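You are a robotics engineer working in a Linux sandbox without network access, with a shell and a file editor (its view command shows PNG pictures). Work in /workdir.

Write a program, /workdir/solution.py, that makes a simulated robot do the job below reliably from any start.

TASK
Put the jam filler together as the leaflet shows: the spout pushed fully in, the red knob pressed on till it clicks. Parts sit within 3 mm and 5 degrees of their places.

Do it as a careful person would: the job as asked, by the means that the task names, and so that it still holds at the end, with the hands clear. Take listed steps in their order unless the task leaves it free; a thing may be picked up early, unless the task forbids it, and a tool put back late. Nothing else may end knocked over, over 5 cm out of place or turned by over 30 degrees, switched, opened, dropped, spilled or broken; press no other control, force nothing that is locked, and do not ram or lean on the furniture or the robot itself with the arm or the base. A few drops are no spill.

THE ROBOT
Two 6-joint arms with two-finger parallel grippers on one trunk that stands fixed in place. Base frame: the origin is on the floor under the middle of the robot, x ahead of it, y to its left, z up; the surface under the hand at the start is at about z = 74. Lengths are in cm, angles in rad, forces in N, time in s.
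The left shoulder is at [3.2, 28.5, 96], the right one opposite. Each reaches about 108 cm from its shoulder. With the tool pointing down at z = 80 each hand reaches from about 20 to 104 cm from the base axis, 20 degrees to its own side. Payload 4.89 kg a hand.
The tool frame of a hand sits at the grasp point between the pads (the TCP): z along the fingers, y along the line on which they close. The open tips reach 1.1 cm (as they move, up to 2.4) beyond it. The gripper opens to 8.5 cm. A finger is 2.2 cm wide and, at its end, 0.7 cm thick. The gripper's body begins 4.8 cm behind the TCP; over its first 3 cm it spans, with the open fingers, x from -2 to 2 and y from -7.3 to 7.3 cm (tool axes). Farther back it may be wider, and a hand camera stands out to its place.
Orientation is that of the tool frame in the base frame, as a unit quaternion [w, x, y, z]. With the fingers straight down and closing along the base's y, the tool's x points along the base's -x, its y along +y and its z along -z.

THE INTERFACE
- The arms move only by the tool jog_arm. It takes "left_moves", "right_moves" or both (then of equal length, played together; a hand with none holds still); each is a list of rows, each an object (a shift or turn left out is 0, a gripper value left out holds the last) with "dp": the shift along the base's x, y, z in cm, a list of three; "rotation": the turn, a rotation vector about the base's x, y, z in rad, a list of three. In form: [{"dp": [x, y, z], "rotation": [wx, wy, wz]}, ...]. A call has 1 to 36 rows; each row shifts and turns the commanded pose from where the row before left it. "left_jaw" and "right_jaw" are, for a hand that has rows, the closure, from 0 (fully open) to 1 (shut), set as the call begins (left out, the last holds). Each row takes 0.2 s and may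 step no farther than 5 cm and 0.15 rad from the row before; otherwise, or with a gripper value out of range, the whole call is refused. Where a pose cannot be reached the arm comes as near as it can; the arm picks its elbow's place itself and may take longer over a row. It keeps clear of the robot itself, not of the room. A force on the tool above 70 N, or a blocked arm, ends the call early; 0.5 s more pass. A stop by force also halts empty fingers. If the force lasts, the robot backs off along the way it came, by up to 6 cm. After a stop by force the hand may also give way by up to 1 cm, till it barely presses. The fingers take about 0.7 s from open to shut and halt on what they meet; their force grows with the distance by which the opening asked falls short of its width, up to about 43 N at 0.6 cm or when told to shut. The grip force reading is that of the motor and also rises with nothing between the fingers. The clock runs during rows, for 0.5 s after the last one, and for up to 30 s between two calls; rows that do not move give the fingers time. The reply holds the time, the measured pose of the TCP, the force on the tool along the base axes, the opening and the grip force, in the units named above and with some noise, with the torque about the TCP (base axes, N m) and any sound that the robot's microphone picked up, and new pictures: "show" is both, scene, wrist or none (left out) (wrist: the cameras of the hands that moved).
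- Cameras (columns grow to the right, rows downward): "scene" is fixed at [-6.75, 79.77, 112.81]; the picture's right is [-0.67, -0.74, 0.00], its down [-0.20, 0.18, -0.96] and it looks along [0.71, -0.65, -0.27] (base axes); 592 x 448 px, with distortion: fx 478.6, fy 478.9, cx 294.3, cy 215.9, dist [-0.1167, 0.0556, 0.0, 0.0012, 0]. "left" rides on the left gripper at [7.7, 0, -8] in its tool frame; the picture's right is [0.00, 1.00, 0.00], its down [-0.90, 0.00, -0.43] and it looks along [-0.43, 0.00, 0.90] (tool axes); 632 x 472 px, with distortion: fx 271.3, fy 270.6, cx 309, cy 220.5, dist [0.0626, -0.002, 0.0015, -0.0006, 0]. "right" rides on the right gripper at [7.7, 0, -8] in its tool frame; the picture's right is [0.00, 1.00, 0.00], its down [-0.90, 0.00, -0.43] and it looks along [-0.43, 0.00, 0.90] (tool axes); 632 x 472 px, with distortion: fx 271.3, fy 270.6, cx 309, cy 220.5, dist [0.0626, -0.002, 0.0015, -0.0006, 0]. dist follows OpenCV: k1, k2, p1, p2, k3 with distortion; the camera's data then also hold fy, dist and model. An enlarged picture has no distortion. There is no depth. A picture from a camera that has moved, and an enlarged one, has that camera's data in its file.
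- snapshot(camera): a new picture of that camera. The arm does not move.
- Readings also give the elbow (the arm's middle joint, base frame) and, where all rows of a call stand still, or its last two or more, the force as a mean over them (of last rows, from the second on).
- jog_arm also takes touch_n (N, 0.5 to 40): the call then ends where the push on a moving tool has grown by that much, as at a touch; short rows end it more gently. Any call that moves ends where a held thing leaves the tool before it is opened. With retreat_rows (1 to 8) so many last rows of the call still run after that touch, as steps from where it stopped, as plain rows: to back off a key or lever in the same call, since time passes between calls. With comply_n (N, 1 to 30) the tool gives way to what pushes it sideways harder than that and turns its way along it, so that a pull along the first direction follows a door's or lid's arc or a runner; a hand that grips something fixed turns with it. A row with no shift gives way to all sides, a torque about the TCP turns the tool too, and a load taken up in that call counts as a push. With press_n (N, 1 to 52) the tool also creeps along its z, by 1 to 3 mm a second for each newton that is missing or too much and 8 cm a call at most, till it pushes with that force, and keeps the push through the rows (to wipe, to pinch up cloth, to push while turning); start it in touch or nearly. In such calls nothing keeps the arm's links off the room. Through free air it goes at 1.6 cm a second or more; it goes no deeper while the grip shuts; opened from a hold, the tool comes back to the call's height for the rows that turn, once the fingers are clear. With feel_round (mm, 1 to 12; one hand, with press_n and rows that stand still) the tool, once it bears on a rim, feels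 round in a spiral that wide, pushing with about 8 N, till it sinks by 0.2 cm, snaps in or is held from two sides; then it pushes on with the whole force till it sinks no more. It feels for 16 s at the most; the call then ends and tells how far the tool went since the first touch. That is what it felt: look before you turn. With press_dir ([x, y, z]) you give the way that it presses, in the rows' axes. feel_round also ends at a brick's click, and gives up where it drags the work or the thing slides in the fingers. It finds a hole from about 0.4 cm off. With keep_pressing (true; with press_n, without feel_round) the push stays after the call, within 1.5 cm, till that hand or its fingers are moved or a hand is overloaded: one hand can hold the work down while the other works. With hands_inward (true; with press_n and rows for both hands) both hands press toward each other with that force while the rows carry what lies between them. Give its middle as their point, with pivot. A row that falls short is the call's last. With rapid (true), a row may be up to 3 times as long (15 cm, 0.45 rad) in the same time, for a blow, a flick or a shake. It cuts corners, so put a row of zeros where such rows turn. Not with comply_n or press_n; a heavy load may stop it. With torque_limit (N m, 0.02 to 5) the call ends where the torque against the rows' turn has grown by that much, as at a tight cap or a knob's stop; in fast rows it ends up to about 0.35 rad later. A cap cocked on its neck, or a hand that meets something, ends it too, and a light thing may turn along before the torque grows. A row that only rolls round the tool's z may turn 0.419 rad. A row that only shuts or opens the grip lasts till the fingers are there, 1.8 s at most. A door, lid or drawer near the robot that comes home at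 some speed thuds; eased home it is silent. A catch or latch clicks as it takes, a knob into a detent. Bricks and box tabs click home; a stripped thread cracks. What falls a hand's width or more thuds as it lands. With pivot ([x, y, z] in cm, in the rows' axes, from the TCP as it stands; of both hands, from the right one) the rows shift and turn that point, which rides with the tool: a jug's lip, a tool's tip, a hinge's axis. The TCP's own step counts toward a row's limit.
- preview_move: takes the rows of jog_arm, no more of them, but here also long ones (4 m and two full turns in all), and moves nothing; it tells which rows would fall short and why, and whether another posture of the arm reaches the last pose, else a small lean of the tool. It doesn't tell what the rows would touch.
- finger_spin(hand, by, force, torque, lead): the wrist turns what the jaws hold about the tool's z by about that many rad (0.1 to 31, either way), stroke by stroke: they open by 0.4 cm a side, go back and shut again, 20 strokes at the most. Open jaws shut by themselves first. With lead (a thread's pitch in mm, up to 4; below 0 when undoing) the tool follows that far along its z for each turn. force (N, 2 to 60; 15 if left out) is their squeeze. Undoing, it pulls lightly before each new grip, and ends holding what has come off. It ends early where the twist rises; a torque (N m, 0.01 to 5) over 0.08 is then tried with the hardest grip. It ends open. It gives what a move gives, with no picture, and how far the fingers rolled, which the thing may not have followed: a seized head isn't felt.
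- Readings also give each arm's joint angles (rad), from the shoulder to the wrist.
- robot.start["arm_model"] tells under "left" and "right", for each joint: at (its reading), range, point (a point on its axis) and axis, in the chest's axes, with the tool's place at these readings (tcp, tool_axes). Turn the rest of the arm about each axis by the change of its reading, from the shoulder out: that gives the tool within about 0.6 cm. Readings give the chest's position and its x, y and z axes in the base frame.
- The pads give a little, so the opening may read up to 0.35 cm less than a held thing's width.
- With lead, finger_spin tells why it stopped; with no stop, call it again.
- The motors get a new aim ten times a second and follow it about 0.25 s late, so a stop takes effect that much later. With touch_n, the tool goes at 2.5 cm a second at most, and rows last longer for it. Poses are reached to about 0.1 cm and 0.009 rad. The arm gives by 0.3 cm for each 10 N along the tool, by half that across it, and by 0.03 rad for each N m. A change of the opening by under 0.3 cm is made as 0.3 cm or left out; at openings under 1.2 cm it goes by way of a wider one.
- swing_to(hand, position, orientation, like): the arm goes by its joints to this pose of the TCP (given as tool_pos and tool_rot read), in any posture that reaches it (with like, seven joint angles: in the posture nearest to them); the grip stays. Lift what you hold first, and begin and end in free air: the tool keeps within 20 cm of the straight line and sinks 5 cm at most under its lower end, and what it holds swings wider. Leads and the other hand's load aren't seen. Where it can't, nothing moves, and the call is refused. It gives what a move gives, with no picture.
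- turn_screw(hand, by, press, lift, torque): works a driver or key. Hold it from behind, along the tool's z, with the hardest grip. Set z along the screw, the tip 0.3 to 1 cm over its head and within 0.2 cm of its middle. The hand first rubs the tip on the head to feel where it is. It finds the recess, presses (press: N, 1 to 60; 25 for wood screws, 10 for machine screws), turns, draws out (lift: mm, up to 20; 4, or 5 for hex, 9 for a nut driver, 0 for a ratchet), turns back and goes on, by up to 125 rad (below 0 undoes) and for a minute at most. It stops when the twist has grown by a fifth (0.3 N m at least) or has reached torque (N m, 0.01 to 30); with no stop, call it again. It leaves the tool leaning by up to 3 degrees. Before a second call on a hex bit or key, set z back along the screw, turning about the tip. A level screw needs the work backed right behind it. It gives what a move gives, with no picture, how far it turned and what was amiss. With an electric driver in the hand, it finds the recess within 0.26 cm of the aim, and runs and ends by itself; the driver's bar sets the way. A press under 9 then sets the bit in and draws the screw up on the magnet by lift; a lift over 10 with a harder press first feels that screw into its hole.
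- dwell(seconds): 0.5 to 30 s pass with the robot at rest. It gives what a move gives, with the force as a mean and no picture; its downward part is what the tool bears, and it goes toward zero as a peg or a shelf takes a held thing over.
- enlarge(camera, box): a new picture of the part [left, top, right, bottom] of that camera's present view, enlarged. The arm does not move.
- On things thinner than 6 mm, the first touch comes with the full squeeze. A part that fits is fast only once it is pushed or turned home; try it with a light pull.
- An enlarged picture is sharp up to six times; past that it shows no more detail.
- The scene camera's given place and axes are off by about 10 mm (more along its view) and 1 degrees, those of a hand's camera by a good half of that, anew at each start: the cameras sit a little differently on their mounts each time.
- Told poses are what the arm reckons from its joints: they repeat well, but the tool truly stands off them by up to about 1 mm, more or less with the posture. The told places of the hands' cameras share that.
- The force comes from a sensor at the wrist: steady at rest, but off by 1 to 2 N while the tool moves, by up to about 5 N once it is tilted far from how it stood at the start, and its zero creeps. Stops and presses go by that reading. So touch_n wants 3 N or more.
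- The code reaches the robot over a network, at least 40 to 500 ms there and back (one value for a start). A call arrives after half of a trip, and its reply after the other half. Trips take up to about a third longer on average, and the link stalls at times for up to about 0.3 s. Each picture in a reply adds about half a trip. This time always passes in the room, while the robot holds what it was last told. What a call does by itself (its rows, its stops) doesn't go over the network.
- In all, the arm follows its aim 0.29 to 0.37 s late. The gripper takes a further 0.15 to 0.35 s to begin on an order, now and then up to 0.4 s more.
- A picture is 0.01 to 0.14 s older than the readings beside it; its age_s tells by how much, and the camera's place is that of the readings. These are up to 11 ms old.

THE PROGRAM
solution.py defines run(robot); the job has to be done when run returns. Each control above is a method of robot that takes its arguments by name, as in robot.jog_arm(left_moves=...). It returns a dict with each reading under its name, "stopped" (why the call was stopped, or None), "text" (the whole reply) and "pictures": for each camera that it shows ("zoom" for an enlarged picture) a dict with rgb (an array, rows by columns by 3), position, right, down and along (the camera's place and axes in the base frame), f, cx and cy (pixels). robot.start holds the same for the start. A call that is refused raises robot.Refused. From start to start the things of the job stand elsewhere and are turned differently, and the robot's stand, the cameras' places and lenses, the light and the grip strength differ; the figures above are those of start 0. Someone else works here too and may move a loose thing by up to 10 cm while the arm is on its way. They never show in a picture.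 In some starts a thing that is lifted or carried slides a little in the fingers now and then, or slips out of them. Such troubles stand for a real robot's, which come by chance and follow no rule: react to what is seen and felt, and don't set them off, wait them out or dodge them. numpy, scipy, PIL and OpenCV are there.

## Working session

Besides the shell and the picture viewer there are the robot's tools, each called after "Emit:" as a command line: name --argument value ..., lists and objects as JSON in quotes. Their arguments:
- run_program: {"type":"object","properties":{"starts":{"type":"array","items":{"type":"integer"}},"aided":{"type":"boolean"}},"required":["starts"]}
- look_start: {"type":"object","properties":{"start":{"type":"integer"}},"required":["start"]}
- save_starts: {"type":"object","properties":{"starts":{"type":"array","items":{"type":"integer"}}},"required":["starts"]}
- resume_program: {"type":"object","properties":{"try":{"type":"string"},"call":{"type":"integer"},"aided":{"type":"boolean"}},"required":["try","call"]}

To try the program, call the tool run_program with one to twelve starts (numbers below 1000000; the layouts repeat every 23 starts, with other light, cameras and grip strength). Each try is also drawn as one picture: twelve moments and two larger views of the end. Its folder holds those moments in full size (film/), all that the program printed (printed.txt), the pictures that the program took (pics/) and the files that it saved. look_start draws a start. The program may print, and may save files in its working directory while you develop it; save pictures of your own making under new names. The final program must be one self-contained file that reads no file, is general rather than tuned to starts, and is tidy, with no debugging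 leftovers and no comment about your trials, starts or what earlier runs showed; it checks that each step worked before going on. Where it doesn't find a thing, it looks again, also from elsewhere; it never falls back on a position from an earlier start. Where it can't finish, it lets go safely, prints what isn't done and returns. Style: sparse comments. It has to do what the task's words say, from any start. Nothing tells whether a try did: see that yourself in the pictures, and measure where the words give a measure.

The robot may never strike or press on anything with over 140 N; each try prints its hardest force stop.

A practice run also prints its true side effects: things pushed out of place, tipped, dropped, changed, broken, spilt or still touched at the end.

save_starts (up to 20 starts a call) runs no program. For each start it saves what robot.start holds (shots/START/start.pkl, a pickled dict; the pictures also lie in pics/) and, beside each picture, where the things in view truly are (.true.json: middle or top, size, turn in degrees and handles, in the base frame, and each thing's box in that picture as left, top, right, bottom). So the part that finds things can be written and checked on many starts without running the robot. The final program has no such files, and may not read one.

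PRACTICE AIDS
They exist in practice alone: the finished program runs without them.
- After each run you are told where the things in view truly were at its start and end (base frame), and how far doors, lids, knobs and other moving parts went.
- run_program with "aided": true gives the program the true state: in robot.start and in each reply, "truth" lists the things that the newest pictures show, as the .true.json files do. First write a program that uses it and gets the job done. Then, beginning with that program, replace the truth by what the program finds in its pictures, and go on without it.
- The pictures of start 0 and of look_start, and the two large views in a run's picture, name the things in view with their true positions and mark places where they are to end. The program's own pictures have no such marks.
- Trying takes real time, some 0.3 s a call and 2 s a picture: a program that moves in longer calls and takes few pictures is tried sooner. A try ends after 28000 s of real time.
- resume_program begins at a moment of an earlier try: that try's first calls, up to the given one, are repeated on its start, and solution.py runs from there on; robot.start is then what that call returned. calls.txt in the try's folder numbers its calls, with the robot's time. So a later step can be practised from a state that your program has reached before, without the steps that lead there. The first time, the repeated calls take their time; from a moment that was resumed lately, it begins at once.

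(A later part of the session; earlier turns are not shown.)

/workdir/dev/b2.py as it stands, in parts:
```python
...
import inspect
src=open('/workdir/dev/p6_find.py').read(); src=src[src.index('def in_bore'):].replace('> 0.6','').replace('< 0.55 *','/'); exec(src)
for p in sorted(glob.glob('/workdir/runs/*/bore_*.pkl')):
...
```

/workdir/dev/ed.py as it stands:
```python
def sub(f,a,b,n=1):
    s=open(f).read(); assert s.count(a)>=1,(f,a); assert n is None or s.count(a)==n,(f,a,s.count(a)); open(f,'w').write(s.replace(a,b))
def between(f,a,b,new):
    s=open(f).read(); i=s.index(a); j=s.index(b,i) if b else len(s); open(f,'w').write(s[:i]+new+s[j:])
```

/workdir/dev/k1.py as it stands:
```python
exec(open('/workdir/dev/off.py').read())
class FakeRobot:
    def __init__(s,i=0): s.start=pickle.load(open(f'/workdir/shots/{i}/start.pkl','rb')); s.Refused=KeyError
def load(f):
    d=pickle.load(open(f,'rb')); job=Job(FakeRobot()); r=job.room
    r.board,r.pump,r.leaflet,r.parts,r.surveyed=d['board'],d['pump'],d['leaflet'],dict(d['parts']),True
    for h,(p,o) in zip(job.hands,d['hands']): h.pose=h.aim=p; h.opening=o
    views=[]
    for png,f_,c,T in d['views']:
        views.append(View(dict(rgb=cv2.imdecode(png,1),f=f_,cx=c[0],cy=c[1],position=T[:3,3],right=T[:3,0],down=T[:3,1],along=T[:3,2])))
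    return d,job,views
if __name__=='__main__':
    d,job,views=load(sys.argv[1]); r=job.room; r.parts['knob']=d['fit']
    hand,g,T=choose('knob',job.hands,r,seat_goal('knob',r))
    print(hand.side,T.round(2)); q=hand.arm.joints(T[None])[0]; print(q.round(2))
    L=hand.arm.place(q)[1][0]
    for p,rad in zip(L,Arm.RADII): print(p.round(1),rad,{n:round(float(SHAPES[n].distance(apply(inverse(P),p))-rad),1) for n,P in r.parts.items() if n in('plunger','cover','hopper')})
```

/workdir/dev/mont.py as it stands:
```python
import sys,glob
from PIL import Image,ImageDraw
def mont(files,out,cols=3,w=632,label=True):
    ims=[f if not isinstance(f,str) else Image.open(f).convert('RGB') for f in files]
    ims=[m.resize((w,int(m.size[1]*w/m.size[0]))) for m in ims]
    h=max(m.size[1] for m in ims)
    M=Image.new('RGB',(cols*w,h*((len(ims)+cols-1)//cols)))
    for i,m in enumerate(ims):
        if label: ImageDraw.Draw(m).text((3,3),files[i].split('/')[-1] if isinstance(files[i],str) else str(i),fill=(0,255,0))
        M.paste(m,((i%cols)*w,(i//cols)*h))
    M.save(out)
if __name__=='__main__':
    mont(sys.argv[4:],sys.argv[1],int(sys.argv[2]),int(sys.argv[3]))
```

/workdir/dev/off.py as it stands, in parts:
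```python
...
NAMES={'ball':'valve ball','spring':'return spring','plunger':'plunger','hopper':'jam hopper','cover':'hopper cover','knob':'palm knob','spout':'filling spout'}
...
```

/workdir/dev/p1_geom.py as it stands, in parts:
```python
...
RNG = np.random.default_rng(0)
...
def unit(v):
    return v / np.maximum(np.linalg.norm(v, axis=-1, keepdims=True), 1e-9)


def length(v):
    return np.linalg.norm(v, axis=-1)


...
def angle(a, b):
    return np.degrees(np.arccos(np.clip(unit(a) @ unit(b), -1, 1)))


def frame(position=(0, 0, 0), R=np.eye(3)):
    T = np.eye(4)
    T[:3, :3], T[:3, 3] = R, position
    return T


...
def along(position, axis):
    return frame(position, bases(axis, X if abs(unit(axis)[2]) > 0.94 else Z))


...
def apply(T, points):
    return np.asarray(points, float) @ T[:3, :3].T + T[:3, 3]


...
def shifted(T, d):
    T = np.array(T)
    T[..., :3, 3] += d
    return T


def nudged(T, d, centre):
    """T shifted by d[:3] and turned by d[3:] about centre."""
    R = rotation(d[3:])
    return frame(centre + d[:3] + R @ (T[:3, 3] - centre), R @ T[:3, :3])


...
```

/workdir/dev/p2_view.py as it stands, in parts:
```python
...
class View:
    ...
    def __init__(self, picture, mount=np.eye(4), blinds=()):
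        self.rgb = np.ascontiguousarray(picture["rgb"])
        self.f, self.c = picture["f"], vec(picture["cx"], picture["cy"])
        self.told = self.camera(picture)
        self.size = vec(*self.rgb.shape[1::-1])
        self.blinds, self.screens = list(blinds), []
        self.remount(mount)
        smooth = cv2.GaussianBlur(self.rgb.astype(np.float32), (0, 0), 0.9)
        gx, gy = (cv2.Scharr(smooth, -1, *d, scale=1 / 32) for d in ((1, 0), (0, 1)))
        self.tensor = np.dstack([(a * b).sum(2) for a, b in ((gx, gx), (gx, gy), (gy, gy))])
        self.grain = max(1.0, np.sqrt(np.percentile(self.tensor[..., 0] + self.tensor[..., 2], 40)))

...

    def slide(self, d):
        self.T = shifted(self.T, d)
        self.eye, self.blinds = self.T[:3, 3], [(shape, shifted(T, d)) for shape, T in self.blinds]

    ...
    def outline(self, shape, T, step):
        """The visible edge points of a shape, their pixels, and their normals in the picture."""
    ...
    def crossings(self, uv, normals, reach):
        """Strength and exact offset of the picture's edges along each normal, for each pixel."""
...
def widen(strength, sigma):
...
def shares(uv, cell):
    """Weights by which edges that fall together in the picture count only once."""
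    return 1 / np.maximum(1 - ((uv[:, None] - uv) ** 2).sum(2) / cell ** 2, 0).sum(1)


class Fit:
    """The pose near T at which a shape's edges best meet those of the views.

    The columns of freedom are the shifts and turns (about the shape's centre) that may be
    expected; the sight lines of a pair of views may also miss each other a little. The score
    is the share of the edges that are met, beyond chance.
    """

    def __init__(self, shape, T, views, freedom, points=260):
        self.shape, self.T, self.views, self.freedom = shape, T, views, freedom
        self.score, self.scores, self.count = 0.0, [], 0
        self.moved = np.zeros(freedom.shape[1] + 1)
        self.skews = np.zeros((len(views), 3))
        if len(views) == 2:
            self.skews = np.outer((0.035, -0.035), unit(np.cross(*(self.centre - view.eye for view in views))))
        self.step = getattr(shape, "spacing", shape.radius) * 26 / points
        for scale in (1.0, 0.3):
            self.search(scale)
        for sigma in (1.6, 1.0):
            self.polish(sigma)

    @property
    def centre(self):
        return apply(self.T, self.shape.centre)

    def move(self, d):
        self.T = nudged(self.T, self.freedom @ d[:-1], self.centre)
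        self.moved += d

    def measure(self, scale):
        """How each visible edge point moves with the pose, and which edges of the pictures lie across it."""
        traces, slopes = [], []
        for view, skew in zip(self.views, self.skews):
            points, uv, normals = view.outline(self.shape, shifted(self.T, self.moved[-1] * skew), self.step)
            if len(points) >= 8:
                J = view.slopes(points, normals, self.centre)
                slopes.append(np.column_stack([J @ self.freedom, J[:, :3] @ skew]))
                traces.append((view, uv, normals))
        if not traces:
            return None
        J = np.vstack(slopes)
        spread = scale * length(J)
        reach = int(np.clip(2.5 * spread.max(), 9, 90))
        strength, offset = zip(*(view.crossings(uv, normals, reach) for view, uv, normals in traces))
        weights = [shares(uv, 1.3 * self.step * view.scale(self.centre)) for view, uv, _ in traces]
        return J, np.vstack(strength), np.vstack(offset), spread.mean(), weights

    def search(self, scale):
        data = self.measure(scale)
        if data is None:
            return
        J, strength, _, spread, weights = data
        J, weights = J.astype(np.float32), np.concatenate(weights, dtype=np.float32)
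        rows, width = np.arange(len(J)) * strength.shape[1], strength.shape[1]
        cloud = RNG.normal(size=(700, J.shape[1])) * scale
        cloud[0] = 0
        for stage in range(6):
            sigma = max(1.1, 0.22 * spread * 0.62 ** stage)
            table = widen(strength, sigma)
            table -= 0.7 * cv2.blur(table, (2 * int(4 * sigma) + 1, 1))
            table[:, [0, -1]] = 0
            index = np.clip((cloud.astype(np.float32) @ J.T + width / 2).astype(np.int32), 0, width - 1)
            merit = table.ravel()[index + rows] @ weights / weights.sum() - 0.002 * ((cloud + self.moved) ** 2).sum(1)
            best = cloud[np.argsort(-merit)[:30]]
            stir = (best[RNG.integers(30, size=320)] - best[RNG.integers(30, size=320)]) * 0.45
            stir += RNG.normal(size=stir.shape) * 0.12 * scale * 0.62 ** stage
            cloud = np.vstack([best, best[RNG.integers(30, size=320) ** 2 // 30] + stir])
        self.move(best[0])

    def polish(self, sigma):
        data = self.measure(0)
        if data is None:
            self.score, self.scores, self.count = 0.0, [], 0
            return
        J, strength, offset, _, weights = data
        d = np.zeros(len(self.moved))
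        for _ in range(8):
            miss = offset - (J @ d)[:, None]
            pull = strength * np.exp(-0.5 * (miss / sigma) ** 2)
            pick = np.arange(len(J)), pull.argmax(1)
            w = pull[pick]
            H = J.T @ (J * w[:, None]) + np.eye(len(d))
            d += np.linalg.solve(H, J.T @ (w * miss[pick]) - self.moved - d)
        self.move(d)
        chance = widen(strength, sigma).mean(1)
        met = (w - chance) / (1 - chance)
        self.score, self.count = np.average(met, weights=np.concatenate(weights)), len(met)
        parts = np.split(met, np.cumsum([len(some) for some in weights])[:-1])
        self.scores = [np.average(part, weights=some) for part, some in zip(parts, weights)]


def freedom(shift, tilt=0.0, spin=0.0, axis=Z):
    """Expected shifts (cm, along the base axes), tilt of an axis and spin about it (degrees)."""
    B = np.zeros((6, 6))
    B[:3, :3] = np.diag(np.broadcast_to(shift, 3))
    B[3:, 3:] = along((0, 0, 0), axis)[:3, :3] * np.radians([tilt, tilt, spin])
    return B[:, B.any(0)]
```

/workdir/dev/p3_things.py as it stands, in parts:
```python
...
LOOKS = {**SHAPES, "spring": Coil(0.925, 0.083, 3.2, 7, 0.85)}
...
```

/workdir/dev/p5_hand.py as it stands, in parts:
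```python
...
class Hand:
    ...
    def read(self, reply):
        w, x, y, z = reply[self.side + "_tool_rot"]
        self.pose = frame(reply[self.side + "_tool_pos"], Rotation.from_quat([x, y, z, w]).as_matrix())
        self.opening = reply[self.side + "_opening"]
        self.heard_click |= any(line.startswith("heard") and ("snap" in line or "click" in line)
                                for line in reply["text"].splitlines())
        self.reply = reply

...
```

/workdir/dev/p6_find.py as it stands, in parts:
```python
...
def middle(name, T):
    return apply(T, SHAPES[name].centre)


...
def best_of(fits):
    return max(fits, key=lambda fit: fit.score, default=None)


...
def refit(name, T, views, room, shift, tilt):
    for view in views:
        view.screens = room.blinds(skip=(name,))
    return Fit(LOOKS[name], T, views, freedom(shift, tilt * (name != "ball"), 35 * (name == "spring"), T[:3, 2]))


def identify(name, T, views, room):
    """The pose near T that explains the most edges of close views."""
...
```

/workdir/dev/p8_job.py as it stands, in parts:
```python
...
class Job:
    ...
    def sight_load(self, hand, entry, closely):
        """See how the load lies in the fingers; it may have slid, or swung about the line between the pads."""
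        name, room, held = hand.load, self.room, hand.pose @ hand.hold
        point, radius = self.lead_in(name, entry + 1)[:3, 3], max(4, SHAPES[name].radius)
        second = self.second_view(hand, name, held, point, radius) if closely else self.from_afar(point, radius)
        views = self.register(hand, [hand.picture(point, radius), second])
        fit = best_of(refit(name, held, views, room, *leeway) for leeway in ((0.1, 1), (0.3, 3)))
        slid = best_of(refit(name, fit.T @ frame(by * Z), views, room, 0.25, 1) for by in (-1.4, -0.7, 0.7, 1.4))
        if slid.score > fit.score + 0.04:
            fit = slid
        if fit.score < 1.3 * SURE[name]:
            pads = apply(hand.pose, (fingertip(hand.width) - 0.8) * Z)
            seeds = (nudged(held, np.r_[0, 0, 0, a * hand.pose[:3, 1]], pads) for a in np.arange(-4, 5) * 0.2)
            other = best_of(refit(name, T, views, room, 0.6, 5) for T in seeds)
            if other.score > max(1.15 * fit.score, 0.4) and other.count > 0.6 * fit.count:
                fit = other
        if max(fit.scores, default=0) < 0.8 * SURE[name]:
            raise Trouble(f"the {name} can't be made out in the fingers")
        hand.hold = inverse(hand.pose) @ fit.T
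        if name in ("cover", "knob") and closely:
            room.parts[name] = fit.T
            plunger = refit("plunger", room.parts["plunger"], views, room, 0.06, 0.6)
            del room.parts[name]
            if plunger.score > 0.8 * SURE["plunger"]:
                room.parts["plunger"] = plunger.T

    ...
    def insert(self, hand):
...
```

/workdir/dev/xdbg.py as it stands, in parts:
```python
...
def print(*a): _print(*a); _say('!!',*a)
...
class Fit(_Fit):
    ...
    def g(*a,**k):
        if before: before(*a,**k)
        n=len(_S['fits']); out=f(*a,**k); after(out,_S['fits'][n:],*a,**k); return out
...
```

```bash
cd /workdir/runs/027_start174; python3 ../../dev/mont.py /tmp/m.png 1 1264 o172_inspect_knob.jpg o190_inspect_knob.jpg ../027_start179/o080_align_spring.jpg; python3 ../../dev/mont.py /tmp/m2.png 1 1264 o038_stock.jpg ../027_start161/o059_align_ball.jpg ../027_start170/o082_align_spring.jpg
```

```text
(no output)
```

View /tmp/m.png

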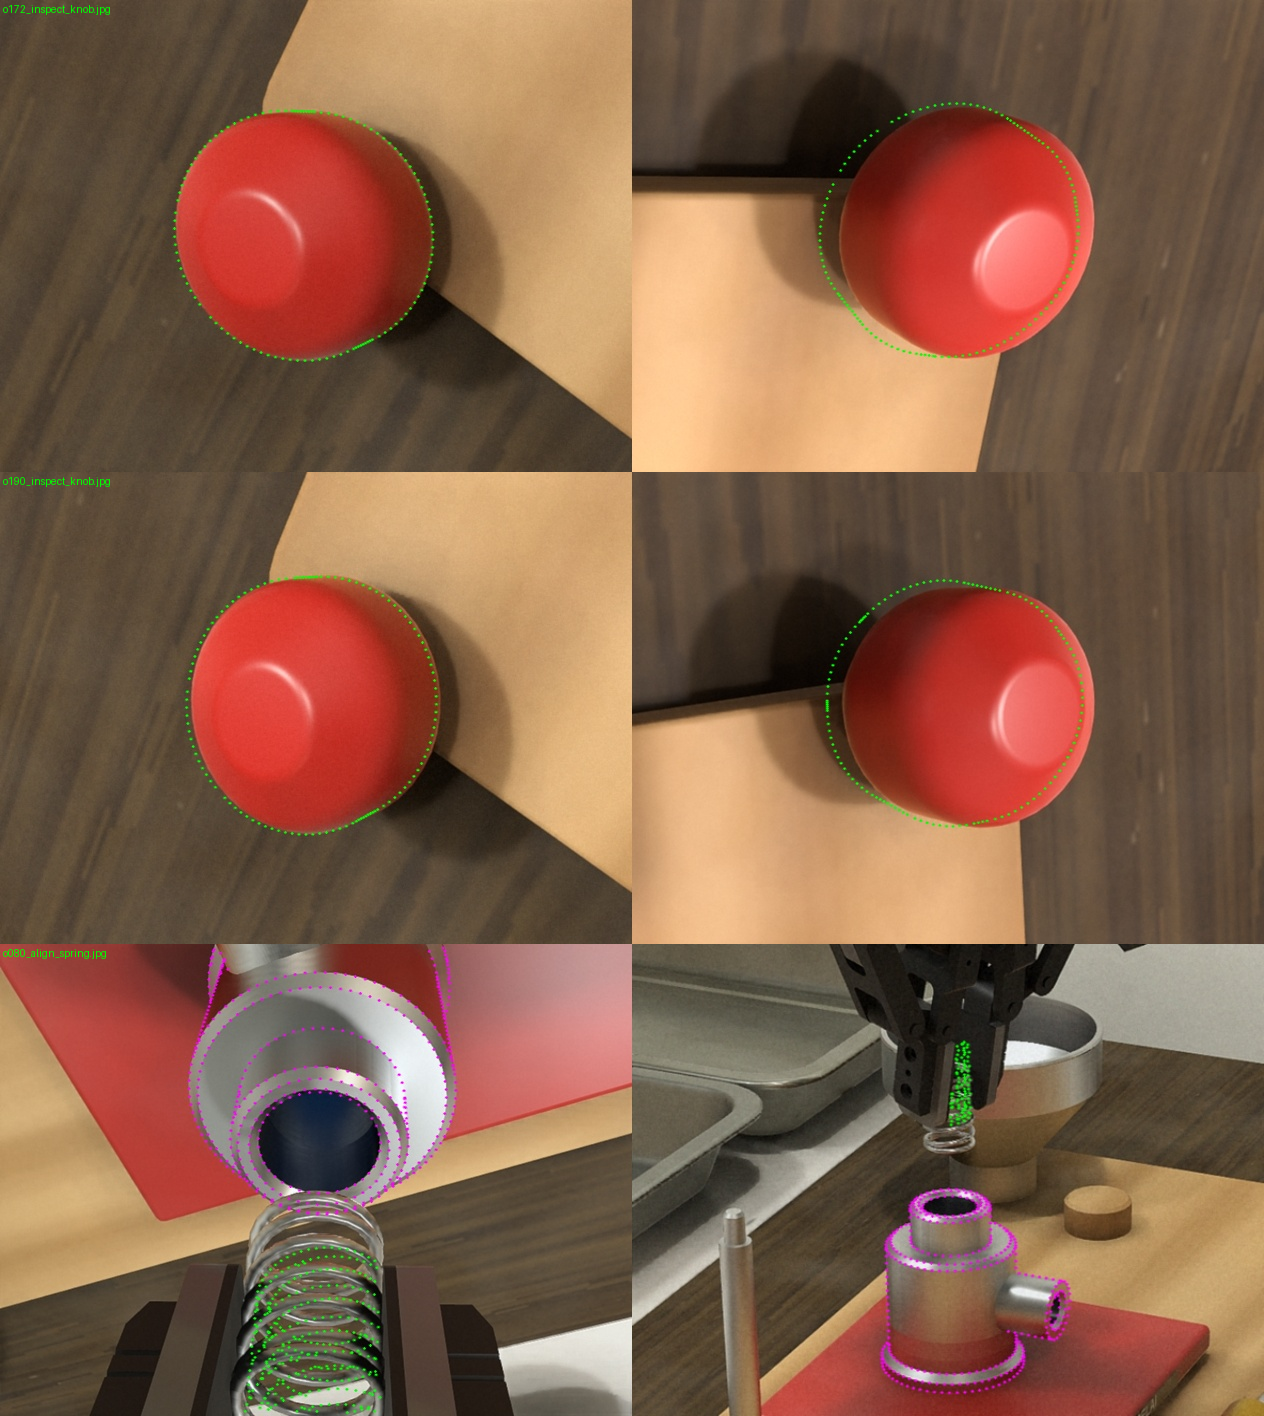

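View /tmp/m2.png

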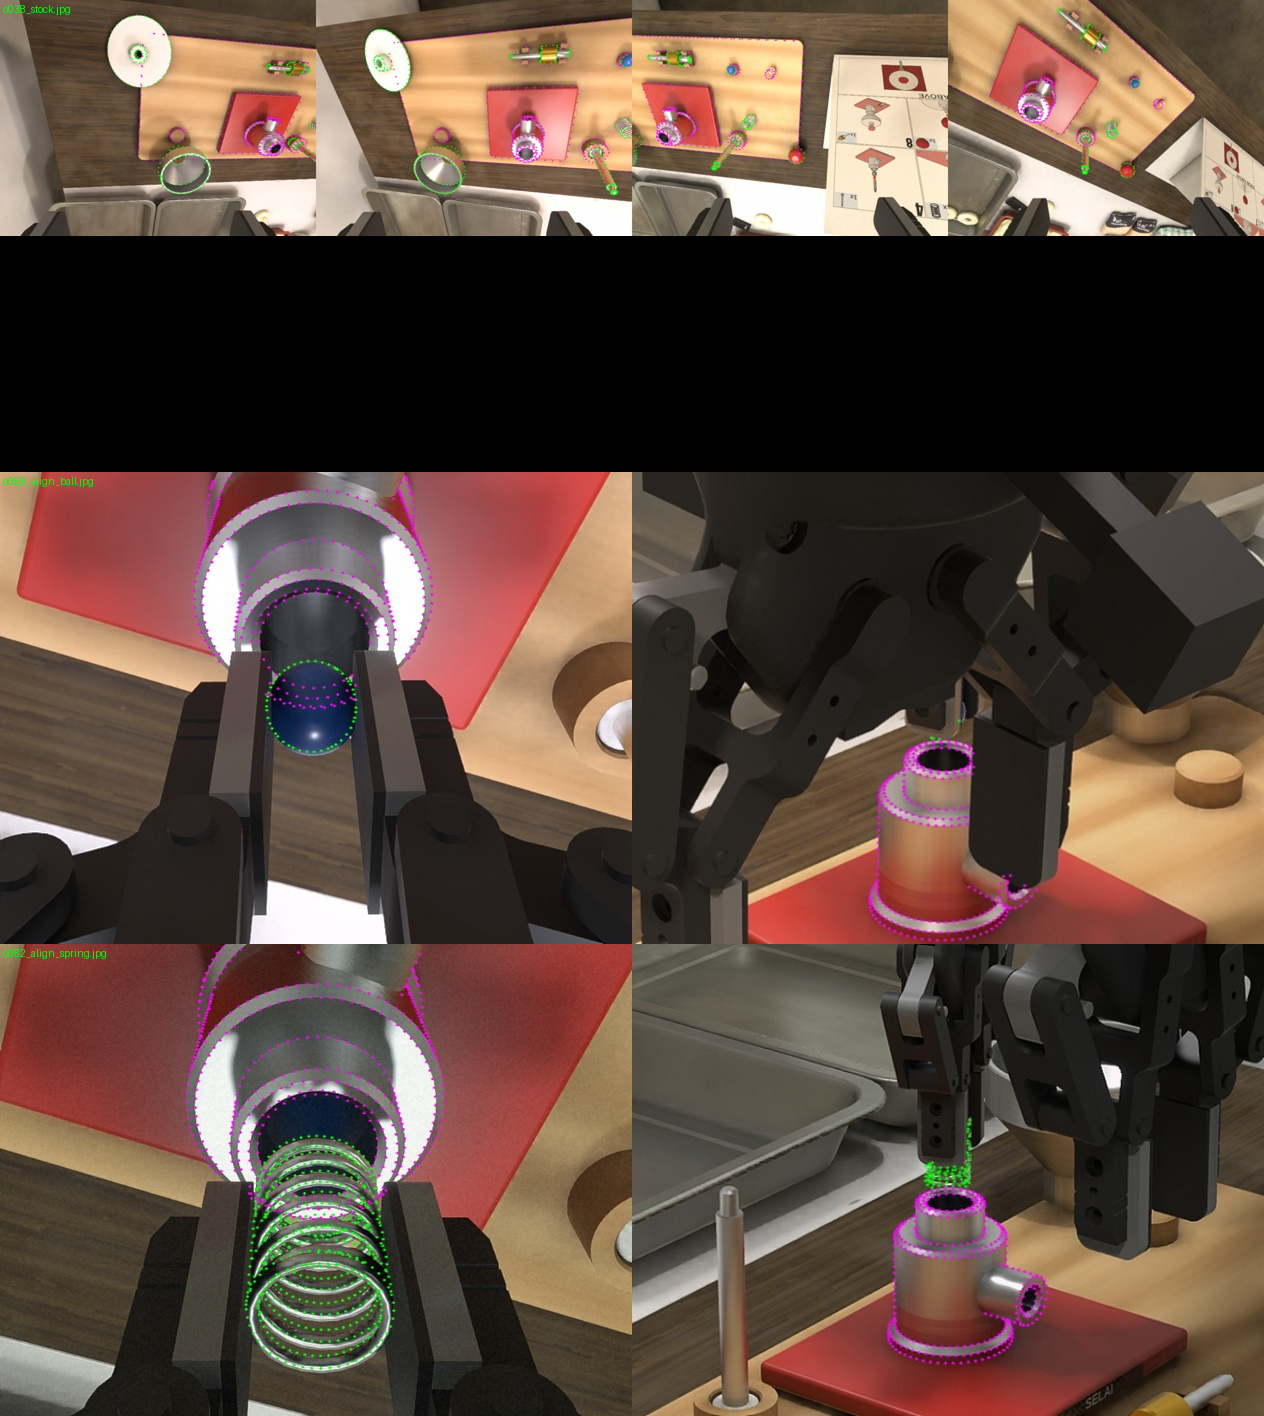

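```bash
cd /workdir; cat > /tmp/k3.py <<'EOF'
exec(open('/workdir/dev/k1.py').read().split("if __name__")[0])
import glob,time
np.set_printoptions(precision=2,suppress=True)
for f in sorted(glob.glob('runs/027_start174/d*inspect_knob.pkl'))[:2]+sorted(glob.glob('runs/027_start16*/d*inspect_knob.pkl'))+sorted(glob.glob('runs/027_start17[02]/d*inspect_knob.pkl')):
    d,job,views=load(f); room=job.room; name='knob'; t=d['truth'].get('palm knob')
    c=np.array(t['centre']); print(f,c,'angle',angle(*(c-v.eye for v in views)))
    for v in views:
        b=best_of(refit(name,along(c-Z*1.55,Z),[v],room,0.2,.3) for _ in range(3))
        e=b.centre-c; r=unit(c-v.eye)
        print('  eye',v.eye,'score',round(b.score,2),'err',e,'across',e-(e@r)*r,'depth',round(e@r,2),b.T[:3,2])
    print('  joint',[(np.round(g.scores,2),g.centre-c,round(angle(g.T[:3,2],Z))) for g in (refit(name,along(c-Z*1.55,Z),views,room,0.3,4) for _ in range(3))])
EOF
python3 -W ignore /tmp/k3.py; grep -h "aligned ball" runs/02[2567]*/dbg.txt | cut -c1-110
```

```text
runs/027_start174/d172_inspect_knob.pkl [86.5  9.8 76.7] angle 37.241673818427195
  eye [79.02  2.07 93.39] score 0.68 err [-0.14  0.06 -0.03] across [-0.14  0.06 -0.03] depth -0.0 [ 0. -0.  1.]
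  eye [75.09 14.09 92.39] score 0.63 err [ 0.22 -0.01 -0.05] across [0.12 0.03 0.08] depth 0.17 [ 0. -0.  1.]
  joint [(array([0.7 , 0.04]), array([-0.12,  0.06, -0.02]), 5), (array([0.58, 0.39]), array([-0.08,  0.04,  0.12]), 2), (array([0.56, 0.45]), array([-0.08,  0.04,  0.14]), 6)]
runs/027_start174/d190_inspect_knob.pkl [86.5  9.8 76.7] angle 34.40623597892547
  eye [78.98  2.38 93.62] score 0.65 err [-0.13  0.07 -0.04] across [-0.13  0.07 -0.03] depth 0.02 [ 0. -0.  1.]
  eye [73.74 12.78 91.72] score 0.63 err [ 0.21 -0.   -0.  ] across [0.13 0.02 0.1 ] depth 0.14 [0. 0. 1.]
  joint [(array([0.75, 0.07]), array([-0.14,  0.06, -0.03]), 7), (array([0.76, 0.1 ]), array([-0.09,  0.09,  0.02]), 8), (array([0.75, 0.12]), array([-0.09,  0.08,  0.02]), 7)]
runs/027_start161/d176_inspect_knob.pkl [60.1 13.6 76.7] angle 45.0024015711319
  eye [52.58 21.32 93.45] score 0.69 err [ 0.03 -0.05 -0.02] across [ 0.02 -0.04  0.02] depth 0.05 [-0.  0.  1.]
  eye [52.64  6.01 93.75] score 0.7 err [ 0.02 -0.01  0.01] across [ 0.02 -0.01  0.  ] depth -0.01 [-0. -0.  1.]
  joint [(array([0.67, 0.71]), array([ 0.01, -0.03,  0.03]), 1), (array([0.67, 0.7 ]), array([ 0.01, -0.02,  0.03]), 1), (array([0.67, 0.71]), array([ 0.01, -0.03,  0.03]), 1)]
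runs/027_start168/d170_inspect_knob.pkl [68.6 21.7 75.5] angle 45.44295890407364
  eye [61.19 29.47 92.25] score 0.59 err [ 0.08  0.   -0.04] across [0.06 0.03 0.01] depth 0.06 [-0.  0.  1.]
  eye [61.34 14.09 92.44] score 0.67 err [ 0.06 -0.1   0.03] across [ 0.08 -0.09 -0.01] depth -0.05 [-0. -0.  1.]
  joint [(array([0.64, 0.38]), array([ 0.12, -0.03, -0.1 ]), 3), (array([0.64, 0.38]), array([ 0.12, -0.03, -0.1 ]), 3), (array([0.64, 0.38]), array([ 0.12, -0.03, -0.1 ]), 3)]
runs/027_start170/d168_inspect_knob.pkl [81.2 16.6 76.7] angle 36.009673911411525
  eye [72.44 21.99 93.62] score 0.6 err [ 0.01  0.07 -0.15] across [-0.04  0.1  -0.05] depth 0.11 [-0.  0.  1.]
  eye [73.72  9.85 93.61] score 0.63 err [-0.06  0.14 -0.04] across [-0.08  0.12  0.01] depth 0.06 [-0. -0.  1.]
  joint [(array([0.62, 0.67]), array([-0.07,  0.14, -0.01]), 4), (array([0.64, 0.64]), array([-0.07,  0.13, -0.01]), 4), (array([0.63, 0.67]), array([-0.07,  0.14, -0.02]), 4)]
runs/027_start172/d184_inspect_knob.pkl [79.7  2.  76.7] angle 46.25819230254535
  eye [72.22  9.35 93.53] score 0.6 err [ 0.   -0.11  0.01] across [-0.01 -0.1   0.04] depth 0.04 [-0.  0.  1.]
  eye [72.28 -6.28 93.29] score 0.66 err [ 0.04 -0.05 -0.06] across [ 0.02 -0.07 -0.02] depth 0.04 [ 0. -0.  1.]
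  joint [(array([0.62, 0.59]), array([-0.  , -0.1 ,  0.03]), 2), (array([0.62, 0.6 ]), array([-0.  , -0.1 ,  0.02]), 2), (array([0.61, 0.6 ]), array([-0.  , -0.1 ,  0.03]), 2)]
[56 138s] aligned ball [0.66] dhold [-0.02, 0.12, -0.07] 0.0 err[-0.02, 0.06, -0.08] tilt 0/0 far
[59 143s] aligned ball [0.6, -0.02] dhold [0.06, 0.01, -0.13] 0.0 err[-0.03, 0.0, -0.01] tilt 0/0 close
[56 133s] aligned ball [0.61, 0.26] dhold [0.04, 0.01, -0.1] 0.0 err[0.1, -0.1, -0.01] tilt 0/1 far
[59 139s] aligned ball [0.45, 0.28] dhold [0.02, -0.0, -0.02] 0.0 err[0.08, -0.01, 0.05] tilt 0/1 close
[56 130s] aligned ball [0.61] dhold [0.09, -0.03, 0.01] 0.0 err[0.04, -0.05, -0.09] tilt 0/0 far
[59 134s] aligned ball [0.54, 0.71] dhold [0.08, -0.0, -0.1] 0.0 err[-0.07, 0.0, -0.03] tilt 0/0 close
[56 152s] aligned ball [0.56, 0.6] dhold [0.14, 0.07, -0.05] 0.0 err[-0.05, 0.05, -0.07] tilt 0/1 far
[59 157s] aligned ball [0.48, 0.55] dhold [-0.01, -0.0, -0.06] 0.0 err[0.0, 0.02, 0.05] tilt 0/1 close
[56 142s] aligned ball [0.62, 0.66] dhold [0.04, 0.13, -0.08] 0.0 err[0.02, -0.0, -0.01] tilt 0/0 far
[59 146s] aligned ball [0.48, 0.64] dhold [0.01, -0.02, -0.05] 0.0 err[0.01, 0.03, 0.04] tilt 0/0 close
[56 144s] aligned ball [0.56, 0.27] dhold [-0.03, 0.03, -0.08] 0.0 err[0.01, 0.08, 0.02] tilt 0/1 far
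[59 151s] aligned ball [0.41, 0.32] dhold [-0.06, -0.04, 0.09] 0.0 err[0.09, 0.11, -0.08] tilt 0/1 close
[56 137s] aligned ball [0.52, 0.91] dhold [-0.1, 0.01, -0.05] 0.0 err[0.02, 0.05, 0.04] tilt 0/1 far
[59 141s] aligned ball [0.45] dhold [-0.08, -0.04, 0.15] 0.0 err[0.06, 0.04, -0.13] tilt 0/1 close
[56 125s] aligned ball [0.54, 0.47] dhold [-0.05, 0.02, -0.04] 0.0 err[0.01, -0.03, -0.07] tilt 0/1 far
[82 187s] aligned ball [0.56, 0.51] dhold [-0.0, 0.01, 0.04] 0.0 err[0.02, 0.01, -0.03] tilt 0/2 far
[85 192s] aligned ball [0.45, 0.38] dhold [0.01, 0.0, -0.01] 0.0 err[0.01, 0.02, -0.06] tilt 0/2 close
[56 127s] aligned ball [0.55] dhold [0.0, -0.01, -0.08] 0.0 err[-0.03, -0.05, 0.01] tilt 0/0 far
[59 131s] aligned ball [0.39] dhold [-0.05, -0.02, 0.06] 0.0 err[0.05, 0.0, -0.04] tilt 0/0 close
[56 133s] aligned ball [0.58] dhold [-0.02, 0.14, 0.01] 0.0 err[0.1, 0.06, -0.11] tilt 0/1 far
[59 137s] aligned ball [0.5] dhold [0.06, -0.04, -0.03] 0.0 err[-0.0, 0.05, -0.13] tilt 0/1 close
[56 126s] aligned ball [0.59, 0.57] dhold [-0.0, -0.01, -0.01] 0.0 err[0.04, -0.02, -0.06] tilt 0/0 far
[59 130s] aligned ball [0.52, 0.51] dhold [0.05, 0.01, -0.04] 0.0 err[-0.0, -0.07, 0.01] tilt 0/0 close
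[56 147s] aligned ball [0.56, 0.58] dhold [0.1, -0.02, 0.03] 0.0 err[-0.01, 0.01, -0.05] tilt 0/0 far
[59 152s] aligned ball [0.38, 0.65] dhold [0.0, 0.05, 0.03] 0.0 err[-0.07, -0.03, -0.09] tilt 0/0 close
[56 130s] aligned ball [0.53] dhold [-0.14, -0.03, -0.03] 0.0 err[0.15, 0.11, -0.33] tilt 0/1 far
[59 135s] aligned ball [0.4] dhold [0.03, 0.02, -0.0] 0.0 err[0.19, 0.07, -0.27] tilt 0/1 close
[56 138s] aligned ball [0.51, 0.6] dhold [0.19, -0.01, -0.1] 0.0 err[-0.12, 0.07, -0.06] tilt 0/0 far
[59 143s] aligned ball [0.46, 0.64] dhold [0.01, -0.03, 0.01] 0.0 err[-0.1, 0.03, -0.05] tilt 0/0 close
[56 134s] aligned ball [0.44, 0.63] dhold [0.08, 0.02, 0.06] 0.0 err[0.08, 0.02, -0.13] tilt 0/1 far
[59 139s] aligned ball [0.37, 0.48] dhold [0.03, 0.0, -0.02] 0.0 err[0.04, -0.02, -0.04] tilt 0/1 close
[56 135s] aligned ball [0.54, 0.63] dhold [0.05, 0.01, -0.04] 0.0 err[0.04, 0.0, -0.01] tilt 0/1 far
[59 139s] aligned ball [0.48, 0.6] dhold [-0.0, -0.01, 0.0] 0.0 err[0.06, -0.07, 0.03] tilt 0/1 close
[56 133s] aligned ball [0.52, 0.51] dhold [0.04, -0.01, 0.06] 0.0 err[-0.05, -0.04, -0.03] tilt 0/0 far
[59 138s] aligned ball [0.51, 0.59] dhold [0.03, -0.0, -0.05] 0.0 err[-0.02, -0.07, -0.04] tilt 0/0 close
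[56 124s] aligned ball [0.59] dhold [-0.04, 0.02, -0.05] 0.0 err[0.06, -0.0, 0.1] tilt 0/0 far
[59 127s] aligned ball [0.47] dhold [-0.15, -0.0, 0.08] 0.0 err[0.17, 0.05, -0.08] tilt 0/0 close
[56 157s] aligned ball [0.68] dhold [0.05, 0.02, -0.05] 0.0 err[0.0, -0.03, -0.01] tilt 0/1 far
[59 165s] aligned ball [0.5, 0.71] dhold [-0.25, -0.04, 0.47] 0.0 err[0.3, 0.07, -0.39] tilt 0/1 close
[56 140s] aligned ball [0.6] dhold [0.08, -0.03, -0.07] 0.0 err[-0.08, 0.01, 0.03] tilt 0/1 far
[59 145s] aligned ball [0.49] dhold [-0.14, 0.01, 0.16] 0.0 err[0.04, 0.06, -0.19] tilt 0/1 close
[55 131s] aligned ball [0.53, 0.43] dhold [0.06, 0.09, 0.02] 0.0 err[0.07, 0.07, -0.05] tilt 0/0 far
[58 141s] aligned ball [0.51, 0.41] dhold [-0.12, 0.07, 0.07] 0.0 err[0.24, 0.1, -0.16] tilt 1/0 close
[56 141s] aligned ball [0.56] dhold [-0.04, -0.03, -0.03] 0.0 err[-0.02, -0.08, -0.02] tilt 0/0 far
[59 147s] aligned ball [0.49] dhold [-0.08, -0.0, 0.11] 0.0 err[0.01, -0.04, -0.15] tilt 0/0 close
[56 143s] aligned ball [0.53, 0.64] dhold [0.05, 0.03, -0.01] 0.0 err[0.01, -0.04, -0.1] tilt 0/0 far
[59 149s] aligned ball [0.5, 0.71] dhold [0.07, -0.0, -0.0] 0.0 err[0.01, 0.02, -0.06] tilt 0/0 close
[56 141s] aligned ball [0.6] dhold [-0.09, 0.09, 0.02] 0.0 err[0.03, 0.07, -0.1] tilt 0/0 far
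[59 147s] aligned ball [0.53] dhold [-0.13, -0.0, 0.12] 0.0 err[0.15, 0.09, -0.27] tilt 0/0 close
[56 132s] aligned ball [0.61, 0.93] dhold [-0.01, 0.11, -0.12] 0.0 err[-0.01, 0.13, -0.08] tilt 0/0 far
[59 138s] aligned ball [0.46, 0.86] dhold [0.0, 0.01, -0.03] 0.0 err[-0.02, 0.1, -0.01] tilt 0/0 close
[56 136s] aligned ball [0.62, 0.53] dhold [0.09, 0.07, -0.09] 0.0 err[0.05, 0.07, -0.11] tilt 0/0 far
[59 143s] aligned ball [0.5, 0.68] dhold [-0.06, -0.01, 0.14] 34.4 err[0.1, 0.12, -0.18] tilt 35/0 close
```

```bash
cd /workdir; cp dev/p2_view.py /tmp/p2_old.py; python3 - <<'EOF'
import sys; sys.path.insert(0,'/workdir/dev')
from ed import *
f='/workdir/dev/p2_view.py'
s=open(f).read()
a=s.index('class Fit:'); b=s.index('    def polish(self, sigma):')
s=s[:a]+'''class Fit:
    """The pose near T at which a shape's edges best meet those of the views.

    The columns of freedom are the shifts and turns (about the shape's centre) that may be
    expected. With slack, each view may also be off a little on its own. The score is the
    share of the edges that are met, beyond chance.
    """

    def __init__(self, shape, T, views, freedom, points=260, slack=False):
        self.shape, self.T, self.views = shape, T, views
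        self.step = getattr(shape, "spacing", shape.radius) * 26 / points
        owners = np.repeat(np.arange(len(views) * slack), 3)
        self.freedom = np.hstack([freedom, np.zeros((6, len(owners)))])
        owners = np.r_[np.full(freedom.shape[1], -1), owners]
        self.moved, self.slips = np.zeros(len(owners)), np.zeros((len(views), 3, len(owners)))
        for i, view in enumerate(views if slack else ()):
            self.slips[i][:, owners == i] = along(view.eye, self.centre - view.eye)[:3, :3] * view.slack
        for scale in (1.0, 0.3):
            self.search(np.where(owners < 0, scale, 0.4), range(len(views)))
        for i in range(len(views) * slack):
            self.search(1.5 * (owners == i), [i])
        for sigma in (1.6, 1.0):
            self.polish(sigma)

    @property
    def centre(self):
        return apply(self.T, self.shape.centre)

    def move(self, d):
        self.T = nudged(self.T, self.freedom @ d, self.centre)
        self.moved += d

    def measure(self, scales, which):
        """How each visible edge point moves with the pose, and which edges of the pictures lie across it."""
        traces, slopes = [], []
        for view, slip in ((self.views[i], self.slips[i]) for i in which):
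            points, uv, normals = view.outline(self.shape, shifted(self.T, slip @ self.moved), self.step)
            if len(points) >= 8:
                J = view.slopes(points, normals, self.centre)
                slopes.append(J @ self.freedom + J[:, :3] @ slip)
                traces.append((view, uv, normals))
        if not traces:
            return None
        J = np.vstack(slopes)
        spread = length(J * scales)
        reach = int(np.clip(2.5 * spread.max(), 9, 90))
        strength, offset = zip(*(view.crossings(uv, normals, reach) for view, uv, normals in traces))
        weights = [shares(uv, 1.3 * self.step * view.scale(self.centre)) for view, uv, _ in traces]
        return J, np.vstack(strength), np.vstack(offset), spread.mean(), weights

    def search(self, scales, which):
        data = self.measure(scales, which)
        if data is None:
            return
        J, strength, _, spread, weights = data
        J, weights = J.astype(np.float32), np.concatenate(weights, dtype=np.float32)
        rows, width = np.arange(len(J)) * strength.shape[1], strength.shape[1]
        cloud = RNG.normal(size=(700, J.shape[1])) * scales
        cloud[0] = 0
        for stage in range(6):
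            sigma = max(1.1, 0.22 * spread * 0.62 ** stage)
            table = widen(strength, sigma)
            table -= 0.7 * cv2.blur(table, (2 * int(4 * sigma) + 1, 1))
            table[:, [0, -1]] = 0
            index = np.clip((cloud.astype(np.float32) @ J.T + width / 2).astype(np.int32), 0, width - 1)
            merit = table.ravel()[index + rows] @ weights / weights.sum() - 0.002 * ((cloud + self.moved) ** 2).sum(1)
            best = cloud[np.argsort(-merit)[:30]]
            stir = (best[RNG.integers(30, size=320)] - best[RNG.integers(30, size=320)]) * 0.45
            stir += RNG.normal(size=stir.shape) * 0.12 * scales * 0.62 ** stage
            cloud = np.vstack([best, best[RNG.integers(30, size=320) ** 2 // 30] + stir])
        self.move(best[0])

'''+s[b:]
s=s.replace("data = self.measure(0)","data = self.measure(0, range(len(self.views)))")
s=s.replace('''        self.blinds, self.screens = list(blinds), []
''','''        self.blinds, self.screens = list(blinds), []
        self.slack = (0.08, 0.08, 0.25)
''')
s=s.replace('''    def slide(self, d):
        self.T = shifted(self.T, d)
''','''    def slide(self, d):
        self.T, self.slack = shifted(self.T, d), (0.03, 0.03, 0.25)
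''')
open(f,'w').write(s)
sub('/workdir/dev/p6_find.py','''    return Fit(LOOKS[name], T, views, freedom(shift, tilt * (name != "ball"), 35 * (name == "spring"), T[:3, 2]))''',
'''    leeway = freedom(shift, tilt * (name != "ball"), 35 * (name == "spring"), T[:3, 2])
    return Fit(LOOKS[name], T, views, leeway, slack=len(views) < 3)''')
sub('/workdir/dev/p8_job.py','''        slid = best_of(refit(name, fit.T @ frame(by * Z), views, room, 0.25, 1) for by in (-1.4, -0.7, 0.7, 1.4))
        if slid.score > fit.score + 0.04:
            fit = slid
''','''        if name in ("plunger", "spout"):
            slid = best_of(refit(name, fit.T @ frame(by * Z), views, room, 0.25, 1) for by in (-1.4, -0.7, 0.7, 1.4))
            fit = slid if slid.score > fit.score + 0.04 else fit
''')
EOF
cat > /tmp/k2.py <<'EOF'
exec(open('/workdir/dev/k1.py').read().split("if __name__")[0])
import glob,time
for f in sorted(glob.glob('runs/02[567]*/d*inspect_*.pkl'))[int(sys.argv[1])::2]:
    d,job,views=load(f); room=job.room; name=f.split('_')[-1][:-4]; t=d['truth'].get(NAMES[name])
    t0=time.time()
    b=identify(name,d['T'],views,room)
    s=lambda g:(np.round(g.scores,2).tolist(),g.count,round(angle(g.T[:3,2],Z)),round(float(length(g.centre-t['centre'])),2))
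    print(f[5:22],name,t['tilt'],s(b),'was',round(angle(d['fit'][:3,2],Z)),round(float(length(middle(name,d['fit'])-t['centre'])),2),f'{time.time()-t0:.0f}s',flush=True)
EOF
python3 -W ignore /tmp/k2.py 0 > /tmp/a.txt & python3 -W ignore /tmp/k2.py 1 > /tmp/b.txt; wait; sort -k2,2 -k1,1 /tmp/a.txt /tmp/b.txt
```

```text
026_start162/d190 hopper 0 ([0.04, 0.2], 306, 55, 7.75) was 55 7.65 7s
025_start140/d195 knob 0 ([0.51, 0.76], 141, 8, 0.09) was 5 0.09 12s
025_start144/d171 knob 0 ([0.6, 0.69], 148, 1, 0.1) was 2 0.09 12s
025_start146/d170 knob 0 ([0.62, 0.69], 148, 1, 0.14) was 3 0.14 14s
025_start152/d200 knob 0 ([0.55, 0.74], 146, 4, 0.11) was 3 0.11 14s
025_start155/d176 knob 137 ([0.73, 0.67], 239, 137, 0.19) was 137 0.25 16s
025_start155/d192 knob 90 ([0.72, 0.74], 159, 90, 0.06) was 90 0.06 11s
025_start158/d173 knob 0 ([0.58, 0.74], 147, 3, 0.15) was 3 0.17 13s
026_start153/d244 knob 0 ([0.69, 0.71], 147, 1, 0.07) was 1 0.06 11s
026_start160/d205 knob 0 ([0.66, 0.71], 145, 1, 0.15) was 4 0.16 10s
026_start162/d301 knob 0 ([0.59, 0.7], 147, 4, 0.09) was 3 0.09 11s
026_start165/d170 knob 0 ([0.61, 0.7], 147, 3, 0.17) was 1 0.18 11s
026_start166/d170 knob 0 ([0.63, 0.71], 146, 1, 0.1) was 3 0.11 11s
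026_start171/d170 knob 0 ([0.61, 0.79], 146, 4, 0.13) was 2 0.14 11s
026_start173/d198 knob 137 ([0.68, 0.64], 275, 137, 0.05) was 3 0.05 11s
026_start173/d210 knob 137 ([0.65, 0.73], 276, 137, 0.04) was 137 0.07 16s
026_start173/d226 knob 90 ([0.67, 0.79], 151, 90, 0.07) was 90 0.1 11s
026_start177/d175 knob 138 ([0.72, 0.72], 258, 138, 0.18) was 138 0.19 13s
026_start177/d192 knob 90 ([0.69, 0.76], 158, 91, 0.06) was 90 0.05 12s
027_start161/d176 knob 0 ([0.71, 0.72], 148, 1, 0.04) was 2 0.05 12s
027_start168/d170 knob 0 ([0.57, 0.74], 147, 3, 0.12) was 3 0.16 11s
027_start170/d168 knob 0 ([0.62, 0.72], 149, 5, 0.15) was 4 0.15 12s
027_start172/d184 knob 0 ([0.59, 0.71], 144, 1, 0.1) was 2 0.11 13s
027_start174/d172 knob 0 ([0.7, 0.53], 152, 5, 0.11) was 11 0.16 10s
027_start174/d190 knob 0 ([0.69, 0.56], 155, 4, 0.14) was 10 0.13 10s
027_start174/d194 knob 0 ([0.15, 0.22], 194, 71, 25.17) was 71 23.68 15s
027_start174/d212 knob 0 ([0.68, 0.55], 153, 4, 0.11) was 11 0.15 10s
027_start174/d217 knob 0 ([0.11, 0.27], 220, 89, 31.98) was 91 31.94 15s
027_start174/d234 knob 0 ([0.65, 0.61], 154, 1, 0.1) was 13 0.16 11s
027_start174/d239 knob 0 ([0.19, 0.17], 113, 58, 32.43) was 58 32.24 15s
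027_start179/d191 knob 0 ([0.73, 0.69], 148, 2, 0.1) was 2 0.1 7s
027_start180/d170 knob 0 ([0.65, 0.73], 146, 1, 0.18) was 3 0.17 5s
027_start182/d171 knob 0 ([0.65, 0.74], 148, 1, 0.13) was 5 0.2 4s
025_start140/d071 spring 0 ([0.3, 0.39], 259, 1, 0.14) was 1 0.29 21s
025_start144/d070 spring 0 ([0.29, 0.31], 258, 0, 0.12) was 0 0.1 19s
025_start146/d070 spring 0 ([0.48, 0.28], 257, 1, 0.12) was 0 0.17 22s
025_start152/d097 spring 0 ([0.29, 0.37], 256, 0, 0.09) was 0 0.06 24s
025_start155/d070 spring 0 ([0.3, 0.29], 261, 1, 0.24) was 1 0.13 24s
025_start158/d070 spring 0 ([0.3, 0.3], 236, 1, 0.28) was 1 0.14 20s
026_start153/d071 spring 83 ([0.26, 0.33], 281, 83, 0.12) was 85 0.18 24s
026_start153/d087 spring 89 ([0.01, 0.06], 274, 91, 4.81) was 88 4.87 10s
026_start153/d103 spring 89 ([0.22, 0.23], 297, 91, 0.15) was 91 0.19 21s
026_start153/d112 spring 89 ([0.21, 0.22], 283, 91, 0.13) was 91 0.11 21s
026_start153/d127 spring 90 ([0.08, 0.05], 235, 95, 1.85) was 86 1.91 16s
026_start153/d144 spring 90 ([0.22, 0.25], 300, 90, 0.19) was 90 0.14 17s
026_start160/d071 spring 0 ([0.48, 0.36], 254, 0, 0.17) was 0 0.18 17s
026_start160/d087 spring 0 ([0.01, 0.04], 257, 9, 4.69) was 3 4.85 9s
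026_start160/d104 spring 0 ([0.42, 0.32], 262, 1, 0.05) was 0 0.07 18s
026_start162/d070 spring 0 ([0.39, 0.32], 241, 1, 0.16) was 0 0.29 16s
026_start165/d070 spring 0 ([0.37, 0.37], 260, 0, 0.28) was 0 0.26 18s
026_start166/d070 spring 0 ([0.42, 0.3], 270, 1, 0.14) was 1 0.22 16s
026_start171/d069 spring 0 ([0.33, 0.34], 264, 1, 0.04) was 1 0.07 18s
026_start173/d071 spring 0 ([0.38, 0.28], 257, 0, 0.17) was 1 0.27 19s
026_start177/d070 spring 0 ([0.4, 0.32], 244, 1, 0.23) was 0 0.22 17s
027_start161/d070 spring 0 ([0.45, 0.35], 241, 0, 0.16) was 1 0.12 21s
027_start168/d070 spring 0 ([0.37, 0.26], 262, 1, 0.06) was 0 0.18 22s
027_start170/d068 spring 0 ([0.45, 0.27], 256, 0, 0.12) was 0 0.18 17s
027_start172/d071 spring 0 ([0.35, 0.31], 260, 1, 0.19) was 0 0.17 16s
027_start174/d071 spring 0 ([0.45, 0.32], 262, 0, 0.21) was 0 0.21 18s
027_start179/d070 spring 0 ([0.13, 0.31], 190, 1, 0.23) was 1 0.21 15s
027_start179/d092 spring 0 ([0.33, 0.32], 248, 1, 0.03) was 1 0.14 18s
027_start180/d069 spring 0 ([0.38, 0.42], 262, 0, 0.1) was 0 0.12 16s
027_start182/d071 spring 0 ([0.35, 0.39], 254, 1, 0.18) was 1 0.19 16s
```

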